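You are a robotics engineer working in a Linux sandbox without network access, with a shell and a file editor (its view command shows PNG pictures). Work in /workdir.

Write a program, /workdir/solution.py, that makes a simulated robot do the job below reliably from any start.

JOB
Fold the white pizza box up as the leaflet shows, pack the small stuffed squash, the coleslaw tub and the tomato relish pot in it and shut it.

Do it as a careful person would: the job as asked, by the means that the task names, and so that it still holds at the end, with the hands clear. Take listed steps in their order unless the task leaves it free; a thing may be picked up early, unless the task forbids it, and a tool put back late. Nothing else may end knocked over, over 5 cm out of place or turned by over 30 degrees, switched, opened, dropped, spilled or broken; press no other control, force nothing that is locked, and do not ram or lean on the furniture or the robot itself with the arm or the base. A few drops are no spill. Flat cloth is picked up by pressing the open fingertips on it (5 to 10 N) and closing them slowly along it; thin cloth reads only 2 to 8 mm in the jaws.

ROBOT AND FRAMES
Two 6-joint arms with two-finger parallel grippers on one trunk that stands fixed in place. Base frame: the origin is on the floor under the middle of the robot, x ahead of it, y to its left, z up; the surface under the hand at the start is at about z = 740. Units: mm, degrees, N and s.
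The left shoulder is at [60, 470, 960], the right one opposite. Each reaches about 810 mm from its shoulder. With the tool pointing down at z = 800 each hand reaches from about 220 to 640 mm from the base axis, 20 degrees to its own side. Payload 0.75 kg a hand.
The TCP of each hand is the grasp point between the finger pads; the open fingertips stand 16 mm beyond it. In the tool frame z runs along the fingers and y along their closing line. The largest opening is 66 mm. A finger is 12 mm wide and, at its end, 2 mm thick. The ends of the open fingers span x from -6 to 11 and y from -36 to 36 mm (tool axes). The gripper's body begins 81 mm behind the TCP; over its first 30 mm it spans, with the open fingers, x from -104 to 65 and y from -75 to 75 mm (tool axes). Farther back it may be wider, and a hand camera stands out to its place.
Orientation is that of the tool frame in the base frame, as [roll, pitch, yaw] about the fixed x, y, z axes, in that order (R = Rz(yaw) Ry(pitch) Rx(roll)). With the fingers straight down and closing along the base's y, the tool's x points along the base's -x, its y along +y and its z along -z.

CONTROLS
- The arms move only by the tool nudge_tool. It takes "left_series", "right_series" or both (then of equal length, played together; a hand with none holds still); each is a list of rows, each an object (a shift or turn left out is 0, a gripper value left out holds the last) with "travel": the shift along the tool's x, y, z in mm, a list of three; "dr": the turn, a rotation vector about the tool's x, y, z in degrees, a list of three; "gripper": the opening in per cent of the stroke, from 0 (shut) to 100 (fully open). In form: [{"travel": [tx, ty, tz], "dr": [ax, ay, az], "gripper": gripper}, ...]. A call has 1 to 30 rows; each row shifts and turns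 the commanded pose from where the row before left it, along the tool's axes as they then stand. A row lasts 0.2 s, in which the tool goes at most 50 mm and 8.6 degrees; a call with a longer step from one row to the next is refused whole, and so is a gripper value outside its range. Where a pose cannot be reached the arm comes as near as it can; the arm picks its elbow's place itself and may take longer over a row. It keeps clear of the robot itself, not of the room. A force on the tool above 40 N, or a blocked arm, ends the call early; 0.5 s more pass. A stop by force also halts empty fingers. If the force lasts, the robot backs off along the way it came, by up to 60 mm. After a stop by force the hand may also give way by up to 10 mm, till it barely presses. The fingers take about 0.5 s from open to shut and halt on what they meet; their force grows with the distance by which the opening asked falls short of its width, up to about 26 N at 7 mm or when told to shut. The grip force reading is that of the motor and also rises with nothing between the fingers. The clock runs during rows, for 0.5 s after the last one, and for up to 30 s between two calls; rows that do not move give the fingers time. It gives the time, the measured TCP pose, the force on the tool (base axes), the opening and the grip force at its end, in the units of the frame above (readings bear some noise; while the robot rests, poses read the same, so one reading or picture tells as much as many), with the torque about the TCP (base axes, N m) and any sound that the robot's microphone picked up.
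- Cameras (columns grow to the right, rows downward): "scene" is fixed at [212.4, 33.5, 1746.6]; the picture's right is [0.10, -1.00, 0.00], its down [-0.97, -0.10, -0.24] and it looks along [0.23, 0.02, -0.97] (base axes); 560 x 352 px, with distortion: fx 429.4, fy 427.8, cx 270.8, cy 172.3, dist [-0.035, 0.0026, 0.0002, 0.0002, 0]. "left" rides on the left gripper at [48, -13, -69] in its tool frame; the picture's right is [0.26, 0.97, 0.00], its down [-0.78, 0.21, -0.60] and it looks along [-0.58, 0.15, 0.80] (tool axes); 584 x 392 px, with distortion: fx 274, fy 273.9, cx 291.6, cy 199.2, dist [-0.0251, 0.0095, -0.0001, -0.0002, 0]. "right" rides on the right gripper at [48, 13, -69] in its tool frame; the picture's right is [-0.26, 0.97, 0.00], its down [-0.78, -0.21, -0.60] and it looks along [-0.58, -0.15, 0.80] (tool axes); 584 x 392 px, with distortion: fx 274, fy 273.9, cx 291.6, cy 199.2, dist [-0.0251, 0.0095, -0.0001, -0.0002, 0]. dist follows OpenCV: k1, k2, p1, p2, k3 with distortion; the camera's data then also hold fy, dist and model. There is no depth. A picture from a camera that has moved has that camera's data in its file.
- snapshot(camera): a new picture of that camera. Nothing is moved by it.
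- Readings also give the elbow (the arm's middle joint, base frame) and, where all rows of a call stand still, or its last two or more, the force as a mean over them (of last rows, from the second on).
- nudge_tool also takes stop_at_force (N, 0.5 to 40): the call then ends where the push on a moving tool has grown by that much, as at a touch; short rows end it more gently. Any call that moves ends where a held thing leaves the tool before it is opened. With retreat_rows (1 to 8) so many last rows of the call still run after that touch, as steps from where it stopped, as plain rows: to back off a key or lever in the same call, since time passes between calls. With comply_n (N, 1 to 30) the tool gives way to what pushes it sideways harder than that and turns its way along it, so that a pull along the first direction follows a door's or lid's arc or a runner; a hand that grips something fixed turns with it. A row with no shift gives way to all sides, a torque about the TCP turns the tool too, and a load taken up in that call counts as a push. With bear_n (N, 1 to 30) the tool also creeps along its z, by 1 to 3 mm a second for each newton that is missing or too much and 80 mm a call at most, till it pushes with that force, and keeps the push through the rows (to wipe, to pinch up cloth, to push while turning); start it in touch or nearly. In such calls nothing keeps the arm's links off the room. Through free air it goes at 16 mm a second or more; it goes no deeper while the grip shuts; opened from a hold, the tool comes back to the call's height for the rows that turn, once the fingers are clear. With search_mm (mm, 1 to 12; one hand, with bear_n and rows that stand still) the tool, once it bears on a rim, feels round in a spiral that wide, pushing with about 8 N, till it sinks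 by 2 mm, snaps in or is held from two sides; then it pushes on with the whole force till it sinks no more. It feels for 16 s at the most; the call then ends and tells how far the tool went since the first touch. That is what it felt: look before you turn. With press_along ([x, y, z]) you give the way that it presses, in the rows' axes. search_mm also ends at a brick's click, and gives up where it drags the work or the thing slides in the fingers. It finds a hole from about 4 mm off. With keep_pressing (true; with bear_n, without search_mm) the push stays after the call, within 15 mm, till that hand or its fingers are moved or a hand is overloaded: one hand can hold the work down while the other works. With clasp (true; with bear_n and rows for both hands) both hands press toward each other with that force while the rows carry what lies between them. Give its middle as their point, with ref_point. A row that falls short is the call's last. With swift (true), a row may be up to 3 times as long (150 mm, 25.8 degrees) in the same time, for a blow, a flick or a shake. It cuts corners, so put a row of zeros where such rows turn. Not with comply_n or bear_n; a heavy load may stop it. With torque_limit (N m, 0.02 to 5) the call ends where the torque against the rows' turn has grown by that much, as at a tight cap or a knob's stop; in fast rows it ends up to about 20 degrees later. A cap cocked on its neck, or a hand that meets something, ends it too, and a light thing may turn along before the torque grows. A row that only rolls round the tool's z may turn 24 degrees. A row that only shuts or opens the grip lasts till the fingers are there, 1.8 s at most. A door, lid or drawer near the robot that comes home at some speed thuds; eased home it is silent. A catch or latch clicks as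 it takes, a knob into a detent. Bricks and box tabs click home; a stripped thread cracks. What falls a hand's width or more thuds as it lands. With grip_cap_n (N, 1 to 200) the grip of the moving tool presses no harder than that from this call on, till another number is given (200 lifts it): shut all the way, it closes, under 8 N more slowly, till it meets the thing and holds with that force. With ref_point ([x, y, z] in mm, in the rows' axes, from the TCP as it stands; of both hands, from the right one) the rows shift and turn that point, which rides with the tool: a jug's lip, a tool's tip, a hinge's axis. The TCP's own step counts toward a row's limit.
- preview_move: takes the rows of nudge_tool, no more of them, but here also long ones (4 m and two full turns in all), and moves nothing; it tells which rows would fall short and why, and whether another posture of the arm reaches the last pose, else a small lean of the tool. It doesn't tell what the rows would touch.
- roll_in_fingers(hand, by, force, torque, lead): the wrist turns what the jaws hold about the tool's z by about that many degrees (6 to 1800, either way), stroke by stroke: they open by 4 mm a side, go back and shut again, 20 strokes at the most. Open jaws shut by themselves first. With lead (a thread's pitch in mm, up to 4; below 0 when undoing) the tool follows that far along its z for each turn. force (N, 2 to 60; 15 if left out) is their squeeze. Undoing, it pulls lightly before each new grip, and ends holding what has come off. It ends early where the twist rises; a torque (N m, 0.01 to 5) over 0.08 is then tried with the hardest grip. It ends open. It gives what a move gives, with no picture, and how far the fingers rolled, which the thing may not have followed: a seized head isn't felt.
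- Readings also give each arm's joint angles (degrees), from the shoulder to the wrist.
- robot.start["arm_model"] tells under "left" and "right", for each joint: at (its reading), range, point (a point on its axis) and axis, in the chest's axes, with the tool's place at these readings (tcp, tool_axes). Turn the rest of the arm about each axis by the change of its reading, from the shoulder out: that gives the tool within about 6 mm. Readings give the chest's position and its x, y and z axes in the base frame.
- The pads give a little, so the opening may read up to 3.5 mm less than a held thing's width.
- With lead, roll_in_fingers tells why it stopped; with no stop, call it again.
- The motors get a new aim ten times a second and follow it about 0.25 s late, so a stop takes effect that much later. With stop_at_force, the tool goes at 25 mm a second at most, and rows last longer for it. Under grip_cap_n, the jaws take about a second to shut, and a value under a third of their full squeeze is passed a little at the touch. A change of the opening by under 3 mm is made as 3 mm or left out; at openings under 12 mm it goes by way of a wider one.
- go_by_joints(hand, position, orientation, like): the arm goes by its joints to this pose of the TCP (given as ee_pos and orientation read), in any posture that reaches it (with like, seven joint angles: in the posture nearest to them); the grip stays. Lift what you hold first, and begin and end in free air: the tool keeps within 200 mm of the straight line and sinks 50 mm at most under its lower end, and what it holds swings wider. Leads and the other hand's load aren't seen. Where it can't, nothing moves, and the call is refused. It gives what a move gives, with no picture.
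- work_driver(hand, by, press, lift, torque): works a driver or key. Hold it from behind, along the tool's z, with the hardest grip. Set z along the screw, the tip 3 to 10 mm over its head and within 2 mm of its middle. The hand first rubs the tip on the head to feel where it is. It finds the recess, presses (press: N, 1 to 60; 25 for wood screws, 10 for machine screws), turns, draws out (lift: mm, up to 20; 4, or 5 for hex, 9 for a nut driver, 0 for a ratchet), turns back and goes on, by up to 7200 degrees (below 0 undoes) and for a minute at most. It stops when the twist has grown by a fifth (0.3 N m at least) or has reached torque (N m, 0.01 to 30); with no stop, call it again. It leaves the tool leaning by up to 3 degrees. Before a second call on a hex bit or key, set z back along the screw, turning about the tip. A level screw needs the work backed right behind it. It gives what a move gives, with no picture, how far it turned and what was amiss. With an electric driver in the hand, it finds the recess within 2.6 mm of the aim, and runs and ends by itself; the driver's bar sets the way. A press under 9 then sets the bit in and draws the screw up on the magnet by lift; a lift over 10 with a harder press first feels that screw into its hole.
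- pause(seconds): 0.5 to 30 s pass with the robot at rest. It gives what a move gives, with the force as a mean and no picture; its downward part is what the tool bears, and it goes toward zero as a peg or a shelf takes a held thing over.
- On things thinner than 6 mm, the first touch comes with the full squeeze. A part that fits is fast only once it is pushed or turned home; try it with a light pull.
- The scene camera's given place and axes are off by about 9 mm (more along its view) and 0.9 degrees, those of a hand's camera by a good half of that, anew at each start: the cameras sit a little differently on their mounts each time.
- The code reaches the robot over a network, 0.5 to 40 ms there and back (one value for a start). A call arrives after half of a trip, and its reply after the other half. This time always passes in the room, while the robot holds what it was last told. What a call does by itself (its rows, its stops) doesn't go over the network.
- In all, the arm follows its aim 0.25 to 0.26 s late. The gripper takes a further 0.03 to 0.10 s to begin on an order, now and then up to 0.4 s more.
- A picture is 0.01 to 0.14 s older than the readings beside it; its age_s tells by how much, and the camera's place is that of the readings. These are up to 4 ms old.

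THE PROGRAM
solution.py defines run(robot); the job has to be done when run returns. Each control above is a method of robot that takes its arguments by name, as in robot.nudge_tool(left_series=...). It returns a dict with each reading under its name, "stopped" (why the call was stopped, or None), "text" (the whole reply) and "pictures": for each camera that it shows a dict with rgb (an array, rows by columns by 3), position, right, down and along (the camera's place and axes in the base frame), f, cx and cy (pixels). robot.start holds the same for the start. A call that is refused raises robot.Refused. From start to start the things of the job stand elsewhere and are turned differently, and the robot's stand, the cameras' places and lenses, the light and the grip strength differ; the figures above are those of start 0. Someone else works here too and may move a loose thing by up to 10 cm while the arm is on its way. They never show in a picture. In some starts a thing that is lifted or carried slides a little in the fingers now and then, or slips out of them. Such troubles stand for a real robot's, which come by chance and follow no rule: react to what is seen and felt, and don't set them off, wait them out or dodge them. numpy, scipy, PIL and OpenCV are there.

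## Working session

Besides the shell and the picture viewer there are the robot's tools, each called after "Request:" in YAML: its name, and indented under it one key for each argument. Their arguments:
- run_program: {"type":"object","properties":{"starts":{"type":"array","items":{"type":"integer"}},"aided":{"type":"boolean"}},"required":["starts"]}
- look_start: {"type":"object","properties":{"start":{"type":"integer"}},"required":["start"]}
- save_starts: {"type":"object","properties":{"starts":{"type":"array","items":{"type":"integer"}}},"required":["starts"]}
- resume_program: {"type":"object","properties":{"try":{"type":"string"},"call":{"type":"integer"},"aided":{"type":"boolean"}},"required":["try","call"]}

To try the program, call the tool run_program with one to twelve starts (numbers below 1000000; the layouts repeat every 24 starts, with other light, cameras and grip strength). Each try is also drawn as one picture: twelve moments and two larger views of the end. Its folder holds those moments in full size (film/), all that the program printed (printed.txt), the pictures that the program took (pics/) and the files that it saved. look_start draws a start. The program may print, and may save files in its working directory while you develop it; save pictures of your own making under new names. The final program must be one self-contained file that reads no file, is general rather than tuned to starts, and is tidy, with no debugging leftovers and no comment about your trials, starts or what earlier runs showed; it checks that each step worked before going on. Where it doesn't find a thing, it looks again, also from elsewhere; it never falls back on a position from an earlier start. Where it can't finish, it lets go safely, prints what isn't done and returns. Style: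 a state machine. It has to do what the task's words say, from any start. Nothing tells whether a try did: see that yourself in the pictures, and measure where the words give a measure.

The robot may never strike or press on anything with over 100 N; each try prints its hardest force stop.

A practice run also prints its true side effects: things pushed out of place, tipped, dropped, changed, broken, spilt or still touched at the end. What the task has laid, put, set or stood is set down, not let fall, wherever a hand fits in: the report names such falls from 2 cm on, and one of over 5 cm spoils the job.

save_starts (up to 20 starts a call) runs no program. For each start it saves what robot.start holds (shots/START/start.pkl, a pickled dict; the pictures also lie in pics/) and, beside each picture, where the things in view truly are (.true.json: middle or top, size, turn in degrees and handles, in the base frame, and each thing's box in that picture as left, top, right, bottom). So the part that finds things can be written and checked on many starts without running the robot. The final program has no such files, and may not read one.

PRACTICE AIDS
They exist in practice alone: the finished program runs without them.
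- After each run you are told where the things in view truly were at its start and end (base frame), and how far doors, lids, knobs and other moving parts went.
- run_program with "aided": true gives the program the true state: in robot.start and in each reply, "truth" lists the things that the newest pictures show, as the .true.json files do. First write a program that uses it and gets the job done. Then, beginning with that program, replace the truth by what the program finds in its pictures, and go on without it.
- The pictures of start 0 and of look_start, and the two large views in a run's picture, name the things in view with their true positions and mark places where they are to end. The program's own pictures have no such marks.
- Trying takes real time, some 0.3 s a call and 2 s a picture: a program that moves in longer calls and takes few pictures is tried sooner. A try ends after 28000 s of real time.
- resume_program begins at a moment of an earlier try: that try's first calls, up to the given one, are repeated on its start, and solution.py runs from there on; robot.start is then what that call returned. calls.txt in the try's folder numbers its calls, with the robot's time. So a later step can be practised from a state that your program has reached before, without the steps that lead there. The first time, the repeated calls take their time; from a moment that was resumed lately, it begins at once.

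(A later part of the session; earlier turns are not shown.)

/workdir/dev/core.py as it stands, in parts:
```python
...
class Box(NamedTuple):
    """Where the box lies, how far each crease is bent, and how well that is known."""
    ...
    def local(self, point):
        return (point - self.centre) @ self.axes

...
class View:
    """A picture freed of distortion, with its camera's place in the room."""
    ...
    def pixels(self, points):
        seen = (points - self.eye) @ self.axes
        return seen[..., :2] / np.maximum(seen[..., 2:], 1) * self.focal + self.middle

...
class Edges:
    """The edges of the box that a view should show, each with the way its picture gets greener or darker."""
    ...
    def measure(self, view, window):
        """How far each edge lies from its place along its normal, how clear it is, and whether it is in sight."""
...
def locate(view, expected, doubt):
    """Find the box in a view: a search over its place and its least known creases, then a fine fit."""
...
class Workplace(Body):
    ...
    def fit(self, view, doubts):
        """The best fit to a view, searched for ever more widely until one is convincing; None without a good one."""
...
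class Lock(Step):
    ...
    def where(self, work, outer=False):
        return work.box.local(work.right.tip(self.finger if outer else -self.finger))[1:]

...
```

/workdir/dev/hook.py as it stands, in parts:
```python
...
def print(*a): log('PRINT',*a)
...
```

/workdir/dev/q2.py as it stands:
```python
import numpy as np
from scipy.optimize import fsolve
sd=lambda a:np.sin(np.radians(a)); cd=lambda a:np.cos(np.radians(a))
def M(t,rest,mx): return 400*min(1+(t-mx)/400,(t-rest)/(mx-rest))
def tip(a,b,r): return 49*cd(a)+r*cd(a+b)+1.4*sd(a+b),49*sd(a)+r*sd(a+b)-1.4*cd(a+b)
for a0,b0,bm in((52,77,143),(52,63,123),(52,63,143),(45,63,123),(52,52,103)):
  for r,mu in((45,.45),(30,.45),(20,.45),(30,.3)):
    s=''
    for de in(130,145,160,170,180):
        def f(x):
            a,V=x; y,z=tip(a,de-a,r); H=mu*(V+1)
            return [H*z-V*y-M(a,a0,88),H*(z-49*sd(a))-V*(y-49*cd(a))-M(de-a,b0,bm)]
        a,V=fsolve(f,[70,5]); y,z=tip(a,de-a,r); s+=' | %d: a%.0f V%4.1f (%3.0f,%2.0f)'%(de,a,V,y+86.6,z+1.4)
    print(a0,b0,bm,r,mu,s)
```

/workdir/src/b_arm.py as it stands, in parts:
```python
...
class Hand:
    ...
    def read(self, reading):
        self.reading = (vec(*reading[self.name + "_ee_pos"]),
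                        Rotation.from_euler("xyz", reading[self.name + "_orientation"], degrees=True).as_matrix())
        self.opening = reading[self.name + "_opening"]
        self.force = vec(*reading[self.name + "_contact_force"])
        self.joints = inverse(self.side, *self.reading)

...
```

Request:
run_program:
  starts: [0,9,12,14,18,22]
  aided: true

```text
start 0: the program ran to its end; ended at 344 s after 218 calls; force stops 0; side effects: none; picture: runs/087_start0/film.png
truly, at the start (base frame, mm): white pizza box middle [437.0, -16.0, 741.0], turned 175.0 degrees; small stuffed squash middle [590.0, 323.0, 768.0], turned -76.0 degrees; white pizza box inside top [437.0, -17.0, 743.0], turned 175.0 degrees; coleslaw tub middle [473.0, 294.0, 769.0], turned -76.0 degrees; tomato relish pot middle [399.0, 275.0, 765.0], turned -76.0 degrees; white pizza box right side middle [311.0, -5.0, 741.0], turned to 0.0 degrees (shut 90.0, open 0.0); white pizza box right back ear middle [302.0, -116.0, 741.0], turned to 0.0 degrees (shut 90.0, open 0.0); white pizza box back wall middle [428.0, -127.0, 741.0], turned to -0.0 degrees (shut 90.0, open 0.0); white pizza box right front ear middle [321.0, 107.0, 741.0], turned to -0.0 degrees (shut 90.0, open 0.0); white pizza box front wall middle [446.0, 95.0, 741.0], turned to -0.0 degrees (shut 90.0, open 0.0); white pizza box wall top middle [449.0, 123.0, 741.0], turned to -0.0 degrees (shut 90.0, open 0.0); white pizza box right lid wing middle [303.0, -226.0, 741.0], turned to 0.0 degrees (shut 90.0, open 0.0); white pizza box lid middle [419.0, -232.0, 741.0], turned to 0.0 degrees (shut 90.0, open 0.0); white pizza box left side middle [563.0, -26.0, 741.0], turned to 0.0 degrees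 (shut 90.0, open 0.0); white pizza box inner wall middle [451.0, 150.0, 741.0], turned to -0.0 degrees (shut 90.0, open 0.0); white pizza box left back ear middle [553.0, -137.0, 741.0], turned to 0.0 degrees (shut 90.0, open 0.0)
truly, at the end (base frame, mm): white pizza box middle [419.0, -183.0, 741.0], turned 162.0 degrees; small stuffed squash middle [590.0, 323.0, 768.0], turned -76.0 degrees; white pizza box inside top [419.0, -185.0, 743.0], turned 162.0 degrees; coleslaw tub middle [473.0, 294.0, 769.0], turned -76.0 degrees; tomato relish pot middle [399.0, 275.0, 765.0], turned -76.0 degrees; white pizza box right back ear middle [316.0, -246.0, 769.0], turned to 70.6 degrees (shut 90.0, open 0.0); white pizza box back wall middle [384.0, -289.0, 742.0], turned to 0.1 degrees (shut 90.0, open 0.0); white pizza box left back ear middle [486.0, -322.0, 766.0], turned to -9.8 degrees (shut 90.0, open 0.0); white pizza box lid middle [350.0, -389.0, 742.0], turned to -0.2 degrees (shut 90.0, open 0.0); white pizza box right lid wing middle [239.0, -356.0, 742.0], turned to 0.2 degrees (shut 90.0, open 0.0); white pizza box right side middle [320.0, -150.0, 766.0], turned to 83.9 degrees (shut 90.0, open 0.0); white pizza box left lid wing middle [459.0, -429.0, 742.0], turned to 0.2 degrees (shut 90.0, open 0.0); white pizza box left side middle [517.0, -216.0, 766.0], turned to 86.4 degrees (shut 90.0, open 0.0); white pizza box lid flap middle [318.0, -486.0, 742.0], turned to 0.0 degrees (shut 90.0, open 0.0); white pizza box right front ear middle [376.0, -71.0, 769.0], turned to 70.7 degrees (shut 90.0, open 0.0); white pizza box front wall middle [454.0, -78.0, 742.0], turned to 0.5 degrees (shut 90.0, open 0.0)
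truly, parts that move: white pizza box right side turns from 90 (shut) to 0 (open) degrees: 0 at the start, 0 to 144.8 on the way, 83.9 at the end; white pizza box right back ear turns from 90 (shut) to 0 (open) degrees: 0 at the start, -19.8 to 124.3 on the way, 70.6 at the end; white pizza box back wall turns from 90 (shut) to 0 (open) degrees: -0 at the start, -0 to 0.2 on the way, 0.1 at the end; white pizza box right front ear turns from 90 (shut) to 0 (open) degrees: -0 at the start, -19.5 to 125.3 on the way, 70.7 at the end; white pizza box front wall turns from 90 (shut) to 0 (open) degrees: -0 at the start, -0 to 0.8 on the way, 0.5 at the end; white pizza box wall top turns from 90 (shut) to 0 (open) degrees: -0 at the start, -0 to -0 on the way, -0 at the end; white pizza box right lid wing turns from 90 (shut) to 0 (open) degrees: 0 at the start, 0 to 0.2 on the way, 0.2 at the end; white pizza box lid turns from 90 (shut) to 0 (open) degrees: 0 at the start, -0.2 to 0.1 on the way, -0.2 at the end

start 9: the program ran to its end; ended at 314 s after 219 calls; force stops 2, the hardest at 40 N; side effects: none; picture: runs/087_start9/film.png
truly, at the start (base frame, mm): white pizza box middle [440.0, -197.0, 741.0], turned 166.0 degrees; small stuffed squash middle [475.0, 66.0, 768.0], turned -94.0 degrees; white pizza box inside top [439.0, -198.0, 743.0], turned 166.0 degrees; coleslaw tub middle [355.0, 74.0, 769.0], turned -94.0 degrees; tomato relish pot middle [279.0, 79.0, 765.0], turned -94.0 degrees; white pizza box right back ear middle [291.0, -273.0, 741.0], turned to 0.0 degrees (shut 90.0, open 0.0); white pizza box right side middle [317.0, -166.0, 741.0], turned to 0.0 degrees (shut 90.0, open 0.0); white pizza box back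 wall middle [413.0, -305.0, 741.0], turned to -0.0 degrees (shut 90.0, open 0.0); cherry cheese board middle [400.0, 71.0, 745.0], turned -94.0 degrees; white pizza box right lid wing middle [273.0, -382.0, 741.0], turned to 0.0 degrees (shut 90.0, open 0.0); white pizza box lid middle [387.0, -407.0, 741.0], turned to 0.0 degrees (shut 90.0, open 0.0); white pizza box right front ear middle [345.0, -57.0, 741.0], turned to -0.0 degrees (shut 90.0, open 0.0); white pizza box front wall middle [467.0, -89.0, 741.0], turned to -0.0 degrees (shut 90.0, open 0.0); white pizza box left back ear middle [535.0, -335.0, 741.0], turned to 0.0 degrees (shut 90.0, open 0.0); white pizza box left side middle [562.0, -227.0, 741.0], turned to 0.0 degrees (shut 90.0, open 0.0); white pizza box wall top middle [474.0, -62.0, 741.0], turned to -0.0 degrees (shut 90.0, open 0.0)
truly, at the end (base frame, mm): white pizza box middle [363.0, -210.0, 741.0], turned 169.0 degrees; small stuffed squash middle [475.0, 66.0, 768.0], turned -94.0 degrees; white pizza box inside top [363.0, -211.0, 743.0], turned 169.0 degrees; coleslaw tub middle [355.0, 74.0, 769.0], turned -94.0 degrees; tomato relish pot middle [279.0, 79.0, 765.0], turned -94.0 degrees; white pizza box right back ear middle [236.0, -297.0, 766.0], turned to -10.5 degrees (shut 90.0, open 0.0); white pizza box back wall middle [342.0, -319.0, 742.0], turned to 0.0 degrees (shut 90.0, open 0.0); white pizza box lid middle [321.0, -423.0, 742.0], turned to -0.0 degrees (shut 90.0, open 0.0); white pizza box left back ear middle [449.0, -339.0, 765.0], turned to -10.0 degrees (shut 90.0, open 0.0); white pizza box right lid wing middle [207.0, -404.0, 742.0], turned to 0.1 degrees (shut 90.0, open 0.0); white pizza box right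 side middle [262.0, -190.0, 766.0], turned to 86.7 degrees (shut 90.0, open 0.0); white pizza box left side middle [465.0, -230.0, 766.0], turned to 83.5 degrees (shut 90.0, open 0.0); white pizza box left lid wing middle [434.0, -448.0, 742.0], turned to 0.2 degrees (shut 90.0, open 0.0); white pizza box lid flap middle [302.0, -522.0, 741.0], turned to 0.0 degrees (shut 90.0, open 0.0); white pizza box left front ear middle [456.0, -133.0, 769.0], turned to 70.6 degrees (shut 90.0, open 0.0); white pizza box right front ear middle [278.0, -79.0, 766.0], turned to -10.3 degrees (shut 90.0, open 0.0)
truly, parts that move: white pizza box right back ear turns from 90 (shut) to 0 (open) degrees: 0 at the start, -27.8 to 0.1 on the way, -10.5 at the end; white pizza box right side turns from 90 (shut) to 0 (open) degrees: 0 at the start, 0 to 147.8 on the way, 86.7 at the end; white pizza box back wall turns from 90 (shut) to 0 (open) degrees: -0 at the start, -0.2 to 0.1 on the way, 0 at the end; white pizza box right lid wing turns from 90 (shut) to 0 (open) degrees: 0 at the start, 0 to 0.1 on the way, 0.1 at the end; white pizza box lid turns from 90 (shut) to 0 (open) degrees: 0 at the start, -0.1 to 0 on the way, -0 at the end; white pizza box right front ear turns from 90 (shut) to 0 (open) degrees: -0 at the start, -27.7 to -0 on the way, -10.3 at the end; white pizza box front wall turns from 90 (shut) to 0 (open) degrees: -0 at the start, -0 to 0.5 on the way, 0 at the end; white pizza box left back ear turns from 90 (shut) to 0 (open) degrees: 0 at the start, -27.4 to 0.2 on the way, -10 at the end

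start 12: the program ran to its end; ended at 351 s after 191 calls; force stops 0; side effects: none; picture: runs/087_start12/film.png
truly, at the start (base frame, mm): white pizza box middle [422.0, -164.0, 741.0], turned -180.0 degrees; small stuffed squash middle [593.0, 152.0, 768.0], turned -86.0 degrees; white pizza box inside top [422.0, -165.0, 743.0], turned -180.0 degrees; coleslaw tub middle [473.0, 145.0, 769.0], turned -86.0 degrees; tomato relish pot middle [396.0, 140.0, 765.0], turned -86.0 degrees; cherry cheese board middle [518.0, 147.0, 745.0], turned -86.0 degrees; white pizza box right side middle [296.0, -164.0, 741.0], turned to -0.0 degrees (shut 90.0, open 0.0); white pizza box back wall middle [422.0, -275.0, 741.0], turned to -0.0 degrees (shut 90.0, open 0.0); white pizza box front wall middle [422.0, -53.0, 741.0], turned to -0.0 degrees (shut 90.0, open 0.0); white pizza box right back ear middle [296.0, -275.0, 741.0], turned to 0.0 degrees (shut 90.0, open 0.0); white pizza box right front ear middle [296.0, -52.0, 741.0], turned to -0.0 degrees (shut 90.0, open 0.0); white pizza box wall top middle [421.0, -25.0, 741.0], turned to -0.0 degrees (shut 90.0, open 0.0); white pizza box left side middle [548.0, -163.0, 741.0], turned to 0.0 degrees (shut 90.0, open 0.0); white pizza box inner wall middle [421.0, 3.0, 741.0], turned to -0.0 degrees (shut 90.0, open 0.0); white pizza box left back ear middle [548.0, -274.0, 741.0], turned to 0.0 degrees (shut 90.0, open 0.0); white pizza box left front ear middle [548.0, -51.0, 741.0], turned to -0.0 degrees (shut 90.0, open 0.0)
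truly, at the end (base frame, mm): white pizza box middle [458.0, -261.0, 741.0], turned 150.0 degrees; small stuffed squash middle [593.0, 152.0, 768.0], turned -86.0 degrees; white pizza box inside top [457.0, -262.0, 743.0], turned 150.0 degrees; coleslaw tub middle [473.0, 145.0, 769.0], turned -86.0 degrees; tomato relish pot middle [396.0, 140.0, 765.0], turned -86.0 degrees; white pizza box right back ear middle [310.0, -302.0, 766.0], turned to -7.9 degrees (shut 90.0, open 0.0); white pizza box back wall middle [402.0, -357.0, 742.0], turned to 0.0 degrees (shut 90.0, open 0.0); white pizza box left back ear middle [496.0, -411.0, 766.0], turned to -12.9 degrees (shut 90.0, open 0.0); white pizza box lid middle [348.0, -448.0, 742.0], turned to -0.0 degrees (shut 90.0, open 0.0); white pizza box right lid wing middle [247.0, -392.0, 742.0], turned to -0.0 degrees (shut 90.0, open 0.0); white pizza box right side middle [369.0, -209.0, 766.0], turned to 86.7 degrees (shut 90.0, open 0.0); white pizza box left lid wing middle [447.0, -510.0, 742.0], turned to 0.0 degrees (shut 90.0, open 0.0); white pizza box left side middle [547.0, -312.0, 766.0], turned to 87.4 degrees (shut 90.0, open 0.0); white pizza box lid flap middle [297.0, -536.0, 741.0], turned to 0.0 degrees (shut 90.0, open 0.0); white pizza box right front ear middle [422.0, -110.0, 766.0], turned to -7.7 degrees (shut 90.0, open 0.0); white pizza box front wall middle [514.0, -165.0, 742.0], turned to 0.1 degrees (shut 90.0, open 0.0)
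truly, parts that move: white pizza box right side turns from 90 (shut) to 0 (open) degrees: -0 at the start, -0 to 146.6 on the way, 86.7 at the end; white pizza box back wall turns from 90 (shut) to 0 (open) degrees: -0 at the start, -0 to 0.3 on the way, 0 at the end; white pizza box front wall turns from 90 (shut) to 0 (open) degrees: -0 at the start, -0 to 0.4 on the way, 0.1 at the end; white pizza box right back ear turns from 90 (shut) to 0 (open) degrees: 0 at the start, -24.6 to 0.2 on the way, -7.9 at the end; white pizza box right front ear turns from 90 (shut) to 0 (open) degrees: -0 at the start, -24.2 to 0.3 on the way, -7.7 at the end; white pizza box wall top turns from 90 (shut) to 0 (open) degrees: -0 at the start, -0.1 to -0 on the way, -0.1 at the end; white pizza box left side turns from 90 (shut) to 0 (open) degrees: 0 at the start, 0 to 148.8 on the way, 87.4 at the end; white pizza box inner wall turns from 90 (shut) to 0 (open) degrees: -0 at the start, -0 to -0 on the way, -0 at the end

start 14: the program ran to its end; ended at 360 s after 205 calls; force stops 1, the hardest at 40 N; side effects: none; picture: runs/087_start14/film.png
truly, at the start (base frame, mm): white pizza box middle [392.0, -203.0, 741.0], turned 169.0 degrees; small stuffed squash middle [360.0, 106.0, 768.0], turned 83.0 degrees; white pizza box inside top [391.0, -204.0, 743.0], turned 169.0 degrees; coleslaw tub middle [479.0, 91.0, 769.0], turned 83.0 degrees; tomato relish pot middle [555.0, 81.0, 765.0], turned 83.0 degrees; cherry cheese board middle [434.0, 96.0, 745.0], turned 83.0 degrees; white pizza box right side middle [268.0, -179.0, 741.0], turned to 0.0 degrees (shut 90.0, open 0.0); white pizza box back wall middle [371.0, -312.0, 741.0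], turned to -0.0 degrees (shut 90.0, open 0.0); white pizza box inner wall middle [423.0, -39.0, 741.0], turned to -0.0 degrees (shut 90.0, open 0.0); white pizza box right front ear middle [289.0, -69.0, 741.0], turned to -0.0 degrees (shut 90.0, open 0.0); white pizza box front wall middle [413.0, -93.0, 741.0], turned to -0.0 degrees (shut 90.0, open 0.0); white pizza box right back ear middle [247.0, -288.0, 741.0], turned to 0.0 degrees (shut 90.0, open 0.0); white pizza box wall top middle [418.0, -66.0, 741.0], turned to -0.0 degrees (shut 90.0, open 0.0); white pizza box left side middle [516.0, -226.0, 741.0], turned to 0.0 degrees (shut 90.0, open 0.0); white pizza box left back ear middle [494.0, -335.0, 741.0], turned to 0.0 degrees (shut 90.0, open 0.0); white pizza box left front ear middle [537.0, -116.0, 741.0], turned to -0.0 degrees (shut 90.0, open 0.0)
truly, at the end (base frame, mm): white pizza box middle [404.0, -198.0, 741.0], turned 160.0 degrees; small stuffed squash middle [360.0, 106.0, 768.0], turned 83.0 degrees; white pizza box inside top [403.0, -199.0, 743.0], turned 160.0 degrees; coleslaw tub middle [479.0, 91.0, 769.0], turned 83.0 degrees; tomato relish pot middle [555.0, 81.0, 765.0], turned 83.0 degrees; white pizza box right back ear middle [265.0, -265.0, 766.0], turned to -10.4 degrees (shut 90.0, open 0.0); white pizza box back wall middle [366.0, -302.0, 742.0], turned to 0.0 degrees (shut 90.0, open 0.0); white pizza box left back ear middle [467.0, -338.0, 766.0], turned to -9.6 degrees (shut 90.0, open 0.0); white pizza box lid middle [330.0, -402.0, 742.0], turned to -0.0 degrees (shut 90.0, open 0.0); white pizza box right lid wing middle [220.0, -365.0, 742.0], turned to 0.1 degrees (shut 90.0, open 0.0); white pizza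 box right side middle [307.0, -163.0, 766.0], turned to 87.2 degrees (shut 90.0, open 0.0); white pizza box left lid wing middle [438.0, -445.0, 742.0], turned to 0.2 degrees (shut 90.0, open 0.0); white pizza box left side middle [501.0, -233.0, 766.0], turned to 86.7 degrees (shut 90.0, open 0.0); white pizza box lid flap middle [295.0, -497.0, 741.0], turned to 0.0 degrees (shut 90.0, open 0.0); white pizza box right front ear middle [341.0, -56.0, 766.0], turned to -10.2 degrees (shut 90.0, open 0.0); white pizza box front wall middle [442.0, -93.0, 742.0], turned to 0.1 degrees (shut 90.0, open 0.0)
truly, parts that move: white pizza box right side turns from 90 (shut) to 0 (open) degrees: 0 at the start, 0 to 147.4 on the way, 87.2 at the end; white pizza box back wall turns from 90 (shut) to 0 (open) degrees: -0 at the start, -0 to 0.2 on the way, 0 at the end; white pizza box inner wall turns from 90 (shut) to 0 (open) degrees: -0 at the start, -0 to -0 on the way, -0 at the end; white pizza box right front ear turns from 90 (shut) to 0 (open) degrees: -0 at the start, -26.7 to 0.2 on the way, -10.2 at the end; white pizza box front wall turns from 90 (shut) to 0 (open) degrees: -0 at the start, -0 to 0.8 on the way, 0.1 at the end; white pizza box right back ear turns from 90 (shut) to 0 (open) degrees: 0 at the start, -27.1 to 0.4 on the way, -10.4 at the end; white pizza box wall top turns from 90 (shut) to 0 (open) degrees: -0 at the start, -0 to -0 on the way, -0 at the end; white pizza box left side turns from 90 (shut) to 0 (open) degrees: 0 at the start, 0 to 147.3 on the way, 86.7 at the end

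start 18: the program ran to its end; ended at 343 s after 190 calls; force stops 0; side effects: none; picture: runs/087_start18/film.png
truly, at the start (base frame, mm): white pizza box middle [511.0, -321.0, 741.0], turned -171.0 degrees; small stuffed squash middle [597.0, 101.0, 768.0], turned -54.0 degrees; white pizza box inside top [511.0, -322.0, 743.0], turned -171.0 degrees; coleslaw tub middle [501.0, 30.0, 769.0], turned -54.0 degrees; tomato relish pot middle [439.0, -15.0, 765.0], turned -54.0 degrees; white pizza box right side middle [386.0, -340.0, 741.0], turned to 0.0 degrees (shut 90.0, open 0.0); white pizza box right front ear middle [370.0, -228.0, 741.0], turned to -0.0 degrees (shut 90.0, open 0.0); white pizza box right back ear middle [403.0, -449.0, 741.0], turned to 0.0 degrees (shut 90.0, open 0.0); white pizza box front wall middle [494.0, -211.0, 741.0], turned to -0.0 degrees (shut 90.0, open 0.0); white pizza box wall top middle [490.0, -183.0, 741.0], turned to -0.0 degrees (shut 90.0, open 0.0); white pizza box back wall middle [528.0, -431.0, 741.0], turned to -0.0 degrees (shut 90.0, open 0.0); white pizza box inner wall middle [486.0, -156.0, 741.0], turned to -0.0 degrees (shut 90.0, open 0.0); white pizza box right lid wing middle [429.0, -556.0, 741.0], turned to 0.0 degrees (shut 90.0, open 0.0); white pizza box left side middle [636.0, -302.0, 741.0], turned to 0.0 degrees (shut 90.0, open 0.0); white pizza box left front ear middle [619.0, -191.0, 741.0], turned to -0.0 degrees (shut 90.0, open 0.0); white pizza box lid middle [544.0, -535.0, 741.0], turned to 0.0 degrees (shut 90.0, open 0.0)
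truly, at the end (base frame, mm): white pizza box middle [450.0, -256.0, 741.0], turned 141.0 degrees; small stuffed squash middle [597.0, 101.0, 768.0], turned -54.0 degrees; white pizza box inside top [448.0, -257.0, 743.0], turned 141.0 degrees; coleslaw tub middle [501.0, 30.0, 769.0], turned -54.0 degrees; tomato relish pot middle [439.0, -15.0, 765.0], turned -54.0 degrees; white pizza box left back ear middle [462.0, -409.0, 766.0], turned to -8.6 degrees (shut 90.0, open 0.0); white pizza box back wall middle [379.0, -342.0, 742.0], turned to 0.0 degrees (shut 90.0, open 0.0); white pizza box right back ear middle [296.0, -272.0, 766.0], turned to -11.6 degrees (shut 90.0, open 0.0); white pizza box lid middle [312.0, -424.0, 742.0], turned to -0.0 degrees (shut 90.0, open 0.0); white pizza box left lid wing middle [399.0, -500.0, 742.0], turned to 0.2 degrees (shut 90.0, open 0.0); white pizza box left side middle [529.0, -322.0, 766.0], turned to 86.7 degrees (shut 90.0, open 0.0); white pizza box right lid wing middle [220.0, -353.0, 742.0], turned to 0.1 degrees (shut 90.0, open 0.0); white pizza box right side middle [370.0, -191.0, 766.0], turned to 86.4 degrees (shut 90.0, open 0.0); white pizza box lid flap middle [247.0, -502.0, 742.0], turned to 0.0 degrees (shut 90.0, open 0.0); white pizza box left front ear middle [604.0, -238.0, 766.0], turned to -8.4 degrees (shut 90.0, open 0.0); white pizza box front wall middle [520.0, -170.0, 742.0], turned to 0.1 degrees (shut 90.0, open 0.0)
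truly, parts that move: white pizza box right side turns from 90 (shut) to 0 (open) degrees: 0 at the start, 0 to 147.4 on the way, 86.4 at the end; white pizza box right front ear turns from 90 (shut) to 0 (open) degrees: -0 at the start, -26.9 to -0 on the way, -5.1 at the end; white pizza box right back ear turns from 90 (shut) to 0 (open) degrees: 0 at the start, -27.3 to 0 on the way, -11.6 at the end; white pizza box front wall turns from 90 (shut) to 0 (open) degrees: -0 at the start, -0 to 0.7 on the way, 0.1 at the end; white pizza box wall top turns from 90 (shut) to 0 (open) degrees: -0 at the start, -0.1 to -0 on the way, -0.1 at the end; white pizza box back wall turns from 90 (shut) to 0 (open) degrees: -0 at the start, -0 to 0.2 on the way, 0 at the end; white pizza box inner wall turns from 90 (shut) to 0 (open) degrees: -0 at the start, -0 to -0 on the way, -0 at the end; white pizza box right lid wing turns from 90 (shut) to 0 (open) degrees: 0 at the start, 0 to 0.2 on the way, 0.1 at the end

start 22: the program ran to its end; ended at 196 s after 126 calls; force stops 1, the hardest at 40 N; side effects: none; picture: runs/087_start22/film.png
truly, at the start (base frame, mm): white pizza box middle [311.0, -292.0, 741.0], turned 178.0 degrees; small stuffed squash middle [462.0, 81.0, 768.0], turned -65.0 degrees; white pizza box inside top [311.0, -293.0, 743.0], turned 178.0 degrees; coleslaw tub middle [353.0, 31.0, 769.0], turned -65.0 degrees; tomato relish pot middle [283.0, -1.0, 765.0], turned -65.0 degrees; white pizza box inner wall middle [318.0, -125.0, 741.0], turned to -0.0 degrees (shut 90.0, open 0.0); cherry cheese board middle [394.0, 50.0, 745.0], turned -65.0 degrees; white pizza box wall top middle [317.0, -152.0, 741.0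], turned to -0.0 degrees (shut 90.0, open 0.0); white pizza box left back ear middle [433.0, -407.0, 741.0], turned to 0.0 degrees (shut 90.0, open 0.0); white pizza box front wall middle [316.0, -180.0, 741.0], turned to -0.0 degrees (shut 90.0, open 0.0); pizza box leaflet middle [615.0, -341.0, 873.0], turned -87.0 degrees; white pizza box left lid wing middle [419.0, -516.0, 741.0], turned to 0.0 degrees (shut 90.0, open 0.0); white pizza box right front ear middle [190.0, -175.0, 741.0], turned to -0.0 degrees (shut 90.0, open 0.0); white pizza box back wall middle [307.0, -403.0, 741.0], turned to -0.0 degrees (shut 90.0, open 0.0); white pizza box left side middle [438.0, -296.0, 741.0], turned to 0.0 degrees (shut 90.0, open 0.0); white pizza box lid middle [304.0, -509.0, 741.0], turned to 0.0 degrees (shut 90.0, open 0.0)
truly, at the end (base frame, mm): white pizza box middle [382.0, -396.0, 742.0], turned 170.0 degrees; small stuffed squash middle [462.0, 81.0, 768.0], turned -65.0 degrees; white pizza box inside top [382.0, -397.0, 743.0], turned 170.0 degrees; coleslaw tub middle [353.0, 31.0, 769.0], turned -65.0 degrees; tomato relish pot middle [283.0, -1.0, 765.0], turned -65.0 degrees; white pizza box right side middle [258.0, -373.0, 742.0], turned to 0.2 degrees (shut 90.0, open 0.0); white pizza box right front ear middle [278.0, -263.0, 742.0], turned to 0.2 degrees (shut 90.0, open 0.0); white pizza box front wall middle [402.0, -286.0, 742.0], turned to 0.2 degrees (shut 90.0, open 0.0); white pizza box right back ear middle [239.0, -482.0, 742.0], turned to 0.4 degrees (shut 90.0, open 0.0); white pizza box wall top middle [407.0, -259.0, 742.0], turned to -0.0 degrees (shut 90.0, open 0.0); white pizza box inner wall middle [412.0, -232.0,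 742.0], turned to -0.0 degrees (shut 90.0, open 0.0); white pizza box back wall middle [362.0, -505.0, 742.0], turned to -0.0 degrees (shut 90.0, open 0.0); white pizza box left side middle [484.0, -414.0, 766.0], turned to 86.2 degrees (shut 90.0, open 0.0); white pizza box left front ear middle [506.0, -304.0, 766.0], turned to -5.0 degrees (shut 90.0, open 0.0); white pizza box left back ear middle [467.0, -523.0, 766.0], turned to -6.5 degrees (shut 90.0, open 0.0); white pizza box right lid wing middle [229.0, -592.0, 742.0], turned to 0.0 degrees (shut 90.0, open 0.0)
truly, parts that move: white pizza box inner wall turns from 90 (shut) to 0 (open) degrees: -0 at the start, -0 to -0 on the way, -0 at the end; white pizza box wall top turns from 90 (shut) to 0 (open) degrees: -0 at the start, -0 to -0 on the way, -0 at the end; white pizza box left back ear turns from 90 (shut) to 0 (open) degrees: 0 at the start, -21.8 to 0.3 on the way, -6.5 at the end; white pizza box front wall turns from 90 (shut) to 0 (open) degrees: -0 at the start, -0 to 0.3 on the way, 0.2 at the end; white pizza box left lid wing turns from 90 (shut) to 0 (open) degrees: 0 at the start, 0 to 0.1 on the way, 0.1 at the end; white pizza box right front ear turns from 90 (shut) to 0 (open) degrees: -0 at the start, -0 to 0.2 on the way, 0.2 at the end; white pizza box back wall turns from 90 (shut) to 0 (open) degrees: -0 at the start, -0.1 to 0.2 on the way, -0 at the end; white pizza box left side turns from 90 (shut) to 0 (open) degrees: 0 at the start, 0 to 145.6 on the way, 86.2 at the end
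```

```bash
cd /workdir; for s in 0 9 12 14 18 22; do echo "-- $s"; grep -E "PRINT|out of reach|Trace" runs/087_start$s/out.txt | cut -c1-170 | sort | uniq -c; done; sed -n '/== turn_ears/,$p' runs/087_start12/out.txt | cut -c1-200 | head -24
```

```text
-- 0
      1 PRINT Not done: the job got no further than 'turn ears'.
      8 PRINT turn ears: the box was not where it had been
-- 9
      1 PRINT Not done: the job got no further than 'turn ears'.
      8 PRINT turn ears: the box was not where it had been
-- 12
      1 PRINT Not done: the job got no further than 'turn ears'.
      9 PRINT turn ears: the box was not where it had been
-- 14
      1 PRINT Not done: the job got no further than 'turn ears'.
      9 PRINT turn ears: the box was not where it had been
-- 18
      1 PRINT Not done: the job got no further than 'turn ears'.
      9 PRINT turn ears: the box was not where it had been
-- 22
      1    right hand out of reach, approached as far as the arm can: row 2 (row 2: the arm would meet the robot's body; short by 4.0 mm and 0.0 degrees)
      2    right hand out of reach, approached as far as the arm can: row 2 (row 2: the arm would meet the robot's body; short by 5.0 mm and 1.0 degrees)
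      1    right hand out of reach, approached as far as the arm can: row 2 (row 2: the arm would meet the robot's body; short by 7.0 mm and 1.0 degrees)
      1 PRINT Not done: the job got no further than 'raise sides'.
      4 PRINT raise sides: a move fell short
      3 PRINT raise sides: there is no room to work at the box
== turn_ears call 146 t 222 cpu 13 angles ns=87 fs=87
 STEP Orbit {'corner': (-1, 1), 'finger': -1} margin 38 at [458.1 -259.3] -30 cpu 0.0
   147 travel:406<approach r e [0.4 -1.3 -0.7] tip [-76.8 53.6 78.4] F [1.5 4.8 -1.7] op 65.9/0 box 458,-261 -30
  LOOK 35 right FAILED box 458,-261 -30
   149 travel:406<find r e [-2.6 -1.2 0.2] tip [-13.1 -159.2 170.2] F [2.5 3.0 -1.1] op 65.9/0 box 458,-261 -30
  LOOK 36 right 96 0.79 blur 1.3 moved [0.6 1.3] -0.1 err [-0.1 2.8] -0.2 rise 0.5 [0.1 0.2] nfe 1(-8)~0.7 ffe -0(-13)~0.7 nbe -0(-8)~0.7 fbe -0(-13)~0.7 0.1s
PRINT turn ears: the box was not where it had been
   151 let_go:423<run r e [-3.9 -3.5 0.2] tip [-13.9 -156.3 270.1] F [-0.1 -0.1 -2.4] op 65.9/0 box 458,-261 -30
== turn_ears call 151 t 236 cpu 14 angles ns=87 fs=88
 STEP Orbit {'corner': (-1, 1), 'finger': -1} margin 39 at [459.3 -258.5] -30 cpu 0.0
   152 travel:406<approach r e [-0.3 2.0 -0.5] tip [-76.7 58.5 78.6] F [-0.1 0.5 0.7] op 65.9/0 box 458,-261 -30
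  LOOK 37 right FAILED box 458,-261 -30
   154 travel:406<find r e [0.2 0.5 2.1] tip [-9.6 -156.2 172.1] F [2.1 2.9 -1.2] op 65.9/0 box 458,-261 -30
  LOOK 38 right 92 0.77 blur 1.3 moved [-0.1 0.4] 0.1 err [-0.3 3.2] -0.1 rise 0.7 [0.1 0.1] nfe 1(-8)~0.7 ffe -0(-13)~0.7 nbe -0(-8)~0.6 fbe -0(-13)~0.7 0.1s
PRINT turn ears: the box was not where it had been
   156 let_go:423<run r e [-4.0 -3.8 0.1] tip [-13.5 -155.3 270.3] F [0.8 0.1 -2.4] op 65.9/0 box 458,-261 -30
== turn_ears call 156 t 251 cpu 14 angles ns=87 fs=87
 STEP Orbit {'corner': (-1, 1), 'finger': -1} margin 39 at [459.4 -258.1] -30 cpu 0.0
   157 travel:406<approach r e [1.5 1.9 -1.0] tip [-75.0 58.7 78.2] F [-0.4 0.2 1.6] op 65.9/0 box 458,-261 -30
  LOOK 39 right FAILED box 458,-261 -30
   159 travel:406<find r e [-0.7 -1.4 0.8] tip [-10.6 -157.8 170.7] F [3.2 3.4 -1.0] op 65.9/0 box 458,-261 -30
  LOOK 40 right 94 0.78 blur 1.3 moved [0.2 -0.2] -0.0 err [-0.1 2.9] -0.2 rise 0.7 [0.1 0.2] nfe 0(-8)~0.7 ffe -0(-13)~0.7 nbe -0(-8)~0.6 fbe -0(-13)~0.7 0.1s
PRINT turn ears: the box was not where it had been
   161 let_go:423<run r e [-5.3 -3.8 1.1] tip [-14.7 -155.0 271.3] F [0.2 0.5 -2.4] op 65.9/0 box 458,-261 -30
```

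```bash
cd /workdir; cat dev/t1.py; ls runs/087_start12/pics | sed -n '1,6p;68,72p'; cat > dev/sh.py <<'E'
# sh.py RUN n... : redo the fits of logged shots, draw them
from core import *
import pickle,sys,glob,time
from PIL import Image
np.set_printoptions(precision=1,suppress=True,linewidth=200)
def load(run):
    d=glob.glob('../runs/%s*'%run)[0]; return d,pickle.load(open(d+'/shots.pkl','rb'))
def view_of(d,s):
    f=sorted(glob.glob(d+'/pics/*_%s.png'%s['cam'])); f=[x for x in f if int(x.split('/')[-1][:3])==s['n']] or f
    pic=dict(s['lens'],rgb=np.array(Image.open(f[0]).convert('RGB'))); return View(pic,s['eye'],s['axes'],s['pivot'])
def draw(fit,k=2):
    v=fit.view; im=cv2.resize(v.rgb,None,fx=k,fy=k); e=Edges(v,fit.box); o,w,ins=e.measure(v,2)
    for p,ww,i in zip(v.pixels(e.points),w,ins): cv2.circle(im,tuple(np.int32(p*k+.5)),2,(0,0,255) if not i else (0,200,0) if ww>.3 else (255,0,0),-1)
    return im[::-1,::-1]
if __name__=='__main__':
    d,S=load(sys.argv[1]); ims=[]
    for n in sys.argv[2:]:
        s=[s for s in S if s['n']==int(n)][-1]; v=view_of(d,s); b=Box(*s['box']); b=b._replace(doubts=np.maximum(b.doubts,np.where(b.angles>5,2,.7)))
        f=max((locate(v,b,db) for db in s['doubts']),key=lambda f:f.score); t=Box(*s['truth'])
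        print(n,'%.0f %.2f'%(f.score,f.share),t.local(f.box.centre),'%.1f'%(f.box.yaw-t.yaw),'\n exp',b.angles.round(),'\n fit',f.box.angles.round(),'\n tru',t.angles.round()); ims.append(draw(f))
    while len(ims)%2 and len(ims)>1: ims.append(ims[-1]*0)
    ims=[cv2.resize(i,(1168,784)) for i in ims]
    im=ims[0] if len(ims)==1 else np.vstack([np.hstack(ims[i:i+2]) for i in range(0,len(ims),2)])
    Image.fromarray(im if len(ims)==1 else cv2.resize(im,None,fx=.65,fy=.65,interpolation=cv2.INTER_AREA)).save('../v/m.png')
E
cd dev; python3 sh.py 087_start12 35 36
```

```text
from core import *
import pickle,time
np.set_printoptions(precision=1,suppress=True,linewidth=200)
def draw(fit,name=None):
    v=fit.view; im=cv2.resize(v.rgb,None,fx=2,fy=2,interpolation=cv2.INTER_CUBIC); e=Edges(v,fit.box); o,w,s=e.measure(v,2); p=v.pixels(e.points)
    for pi,n,oi,wi,si,r in zip(p,e.normals,o,w,s,e.channel):
        c=(120,120,120) if not si else ((0,0,255) if r else (0,200,255)) if wi>.3 and abs(oi)<1.3 else (255,0,0)
        cv2.line(im,tuple(np.int32((pi*2+.5)*4)),tuple(np.int32(((pi+n*2.5)*2+.5)*4)),c,1,cv2.LINE_AA,2)
    return im
if __name__=='__main__':
  res=[]
  for st in (0,7,18,22):
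    D=pickle.load(open(f'../runs/083_start{st}/data.pkl','rb')); t=[t for d in D for t in d['truth'] or [] if t['name']=='white pizza box'][0]
    box=Box(vec(*t['centre'][:2],740),wrap(t['yaw']-180)); print(st,box[:2]); M={}
    for d in D:
        if d['cam']=='scene' or d['op']<60: continue
        s=1 if d['cam']=='right' else -1; e,a,q=camera_mount(s,d['pic']); M.setdefault(s,[]).append((q,e,a)); 0 and print('  ',d['tag'],e,np.round(rotvec(M[s][0][2].T@a),2).tolist(),round(q,2))
    for d in D:
        if d['cam']=='scene' or d['tag'][1] not in '012345678': continue
        s=1 if d['cam']=='right' else -1; _,e,a=max(M[s],key=lambda m:m[0]); t0=time.time()
        v=View(d['pic'],d['tcp']+d['axes']@e,d['axes']@a,d['tcp']); f=max((locate(v.nudged(0,(a,b)),box,(12,3,6,3)) for a in(-4,0,4) for b in(-4,0,4)),key=lambda f:f.score); f=refine(f.view,f.box._replace(doubts=box.doubts*.3,angles=box.angles),f.box,(30,10,30,10),(4,3,2))
        Q=about(2,box.yaw-f.box.yaw); tcp=box.centre+Q@(f.view.pivot-f.box.centre); ax=Q@f.view.axes@a.T
        0 and print(d['tag'],'%.0f %.2f %.2f'%(f.score,f.share,f.blur),'dp',tcp-d['tcp'],'dR',rotvec(ax@d['axes'].T),'q',inverse(s,d['tcp'],d['axes']),'%.2fs'%(time.time()-t0))
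        res.append((st,s,d['tcp'],d['axes'],tcp,ax,f.share,f.blur,d['tag'])); cv2.imwrite(f"../v/f{st}_{d['tag']}.png",draw(f)[::-1,::-1,::-1])
  pickle.dump(res,open('cal.pkl','wb'))
000_left.json
000_left.png
000_right.json
000_right.png
000_scene.json
000_scene.png
155_right.png
157_right.json
157_right.png
162_right.json
162_right.png
35 -26 0.05 [-1.8 -5.5  0. ] -1.3 
 exp [ 0. 87. 87.  1. -0. -0.  0. -0.  0.  0. -0. -0. -0.  0.  0.] 
 fit [ 0. 87. 87.  1. -0. -0.  0. -0.  0.  0. -0. -0. -0.  0.  0.] 
 tru [  0.  87.  87.  -8. -13.  -8. -13.   0.  -0.  -0.   0.  -0.  -0.   0.   0.]
36 -44 0.13 [-37.  -60.9   0. ] -2.6 
 exp [ 0. 87. 87.  1. -0. -0.  0. -0.  0.  0. -0. -0. -0.  0.  0.] 
 fit [ 0. 87. 87.  1. -0. -0.  0. -0. -0. -0. -0. -0. -0.  0.  0.] 
 tru [  0.  87.  87.  -8. -13.  -8. -13.   0.  -0.  -0.   0.  -0.  -0.   0.   0.]
```

View /workdir/v/m.png

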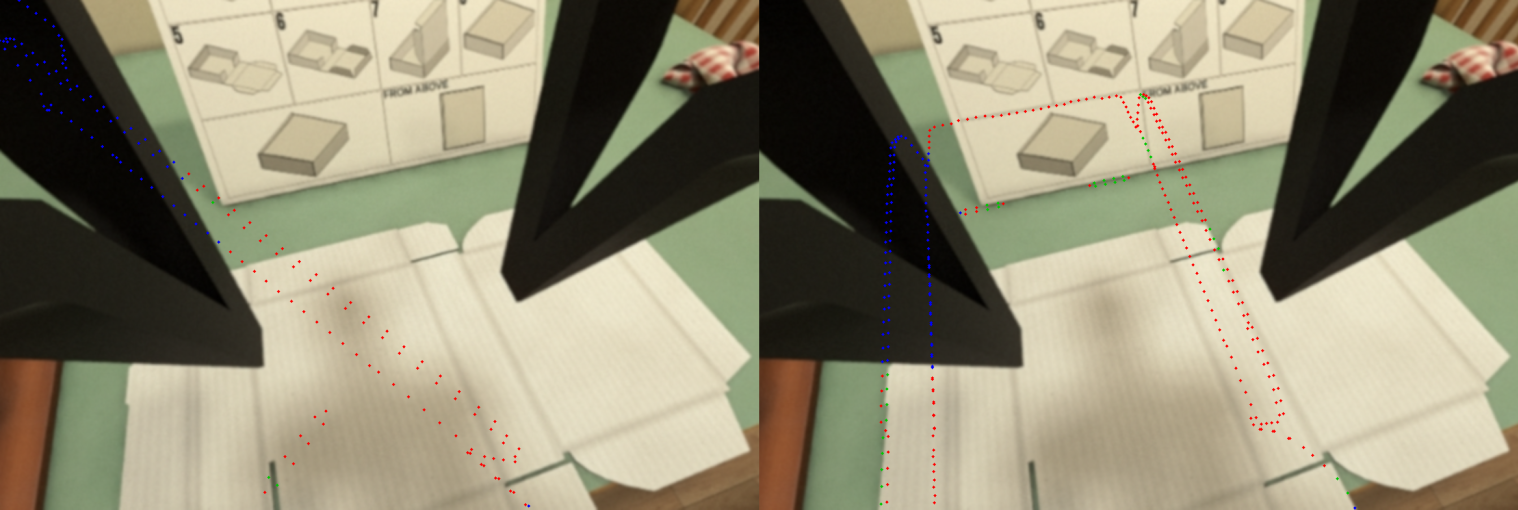

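```bash
cd /workdir; ls runs/087_start12/pics | grep png | tr '\n' ' '; cd dev; sed -i "s/==s\['n'\]\] or f/==s['call']]/" sh.py;  python3 sh.py 087_start12 35 36
```

```text
000_left.png 000_right.png 000_scene.png 002_scene.png 004_right.png 007_right.png 010_right.png 012_right.png 015_right.png 017_right.png 020_scene.png 022_right.png 029_right.png 039_right.png 041_right.png 047_right.png 058_right.png 060_right.png 066_right.png 077_right.png 080_right.png 084_right.png 095_right.png 099_right.png 106_right.png 109_right.png 113_right.png 122_right.png 124_right.png 128_right.png 137_right.png 139_right.png 144_right.png 155_right.png 157_right.png 162_right.png 173_right.png 176_right.png 178_right.png 182_right.png 184_right.png 188_right.png 190_right.png 194_right.png 196_right.png 199_right.png 202_right.png 205_right.png 208_right.png 211_right.png 213_right.png 217_right.png 219_right.png 223_right.png 225_right.png Traceback (most recent call last):
  File "/workdir/dev/sh.py", line 18, in <module>
    s=[s for s in S if s['n']==int(n)][-1]; v=view_of(d,s); b=Box(*s['box']); b=b._replace(doubts=np.maximum(b.doubts,np.where(b.angles>5,2,.7)))
                                              ~~~~~~~^^^^^
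  File "/workdir/dev/sh.py", line 10, in view_of
    pic=dict(s['lens'],rgb=np.array(Image.open(f[0]).convert('RGB'))); return View(pic,s['eye'],s['axes'],s['pivot'])
                                               ~^^^
IndexError: list index out of range
```

View /workdir/v/m.png

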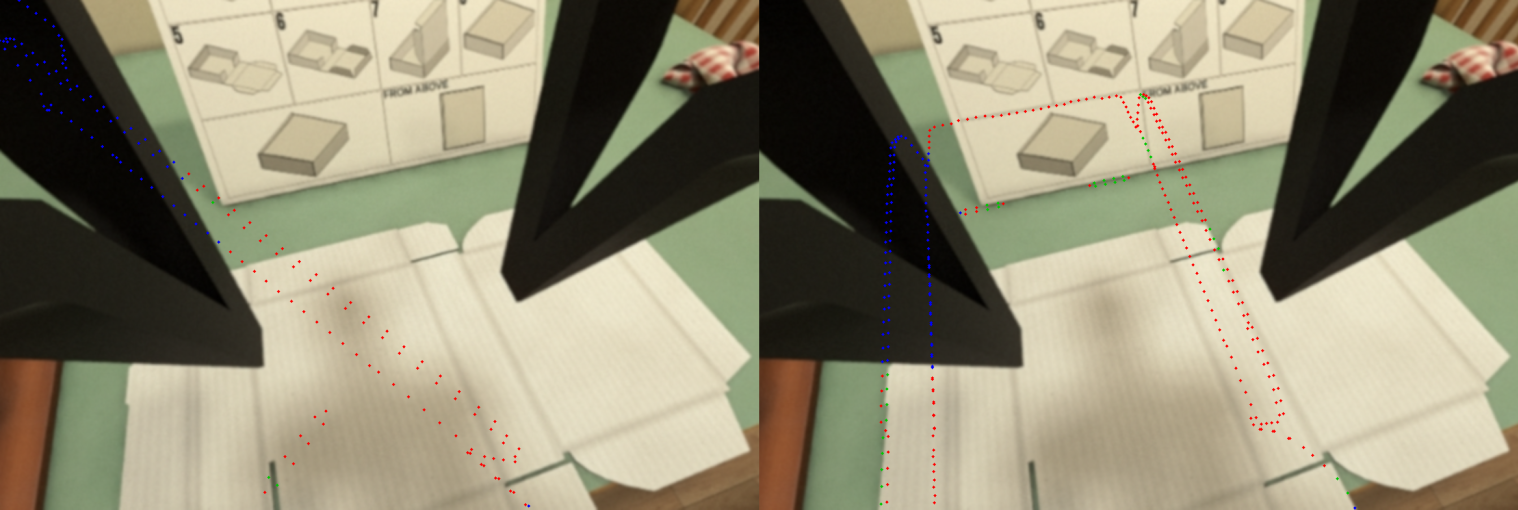

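```bash
cd /workdir; head -5 runs/087_start12/calls.txt | cut -c1-150; wc -l runs/087_start12/calls.txt; grep END runs/087_start12/out.txt; cd dev; python3 - <<'E'
s=open('sh.py').read()
a=s.index("    f=sorted(glob"); b=s.index("    pic=dict")
s=s[:a]+"    f=[x for x in sorted(glob.glob(d+'/pics/*.png'),key=lambda x:int(x.split('/')[-1].split('_')[0])) if '/000_' not in x][s['n']-1:]\n"+s[b:]
open('sh.py','w').write(s)
E
python3 sh.py 087_start12 35 36
```

```text
1 3.0 s nudge_tool
2 3.0 s snapshot
3 6.1 s nudge_tool
4 6.1 s snapshot
5 8.9 s nudge_tool
191 runs/087_start12/calls.txt
END call 191 t 351 cpu 19 ns=87 fs=87
35 17 0.52 [-0.9  1.7  0. ] 0.3 
 exp [ 0. 87. 87.  1. -0. -0.  0. -0.  0.  0. -0. -0. -0.  0.  0.] 
 fit [ 0. 87. 87.  1. -0. -0.  0. -0.  0.  0. -0. -0. -0.  0.  0.] 
 tru [  0.  87.  87.  -8. -13.  -8. -13.   0.  -0.  -0.   0.  -0.  -0.   0.   0.]
36 96 0.79 [-0.1  2.8  0. ] -0.2 
 exp [ 0. 87. 87.  1. -0. -0.  0. -0.  0.  0. -0. -0. -0.  0.  0.] 
 fit [ 0. 87. 88.  1. -0. -0. -0.  0.  0.  0.  0. -0. -0.  0.  0.] 
 tru [  0.  87.  87.  -8. -13.  -8. -13.   0.  -0.  -0.   0.  -0.  -0.   0.   0.]
```

View /workdir/v/m.png

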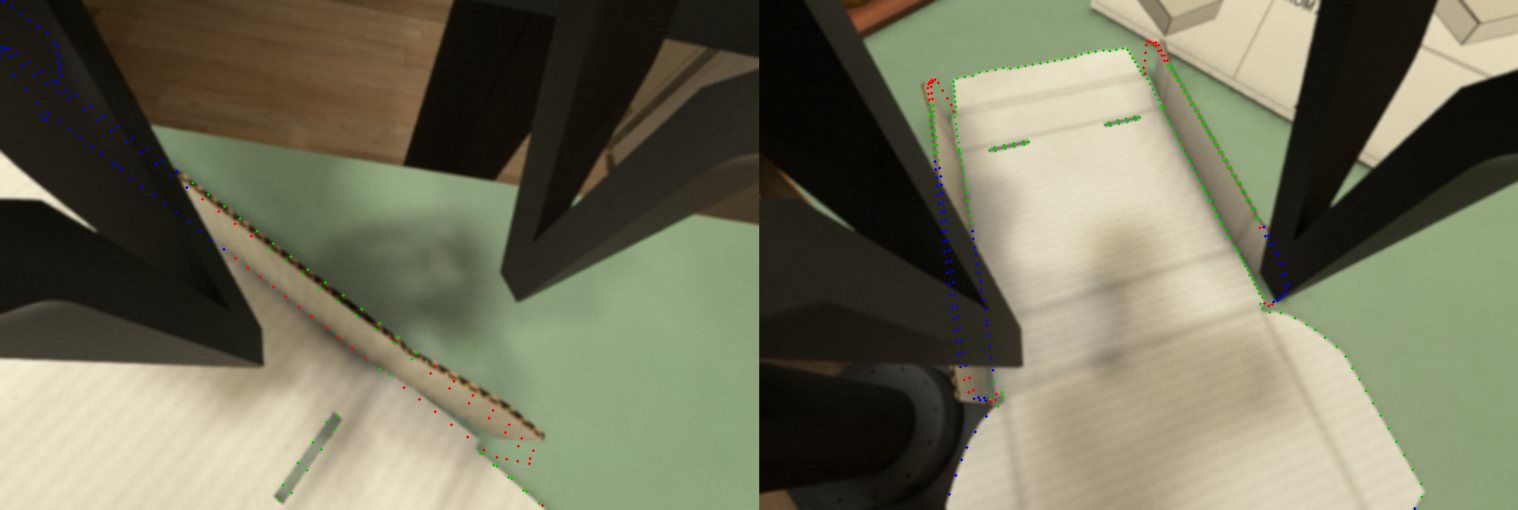

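```bash
cd /workdir; grep -B6 -m1 -A1 "out of reach" runs/087_start22/out.txt | cut -c1-200; grep -l "preview_move" dev/*.py; cat dev/e47.py | head; grep -n "preview" dev/g*.py dev/q2.py | cut -c1-250
```

```text
   106 carry:1015<g r e [-1.2 0.2 1.4] tip [102.8 -32.2 30.4] F [-3.5 -0.1 0.5] op 1.7/33 box 383,-396 -11 z744 t1
   107 withdraw:1156<carry r e [-1.5 -0.5 2.2] tip [102.9 -34.2 77.2] F [-0.9 0.7 -2.8] op 65.8/0 fs=86 box 382,-396 -10
  LOOK 27 right 59 0.89 blur 1.4 moved [0.0 -0.4] 0.3 err [1.0 5.9] 0.3 rise -0.4 [0.0 -0.0] fbe 0(-6)~0.7 0.1s
 STEP Stroke {'crease': 'ns', 'finger': 1, 'middle': array([-101.5, 45.0, 2.8])} margin 15 at [384.0 -390.4] -10 cpu 0.5
   109 travel:406<approach r e [0.3 0.6 -0.2] tip [-92.9 51.0 78.1] F [2.1 2.4 -2.5] op 65.8/0 box 382,-396 -10
  LOOK 28 right 98 0.92 blur 0.8 moved [-2.1 -1.3] -0.0 err [-1.1 4.5] 0.3 rise 0.5 [-0.0 0.3] fbe 0(-6)~0.7 0.1s
   right hand out of reach, approached as far as the arm can: row 2 (row 2: the arm would meet the robot's body; short by 5.0 mm and 1.0 degrees)
PRINT raise sides: a move fell short
dev/e2.py
dev/g2.py
def main(b):
    b.snap('scene'); clasp2(b); press(b); b.snap('scene')
dev/g2.py:10:        t=robot.preview_move(right_series=rows)['text']; m=re.search(r'\(row (\d+): (.*?); short by ([\d.]+) mm',t)
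```

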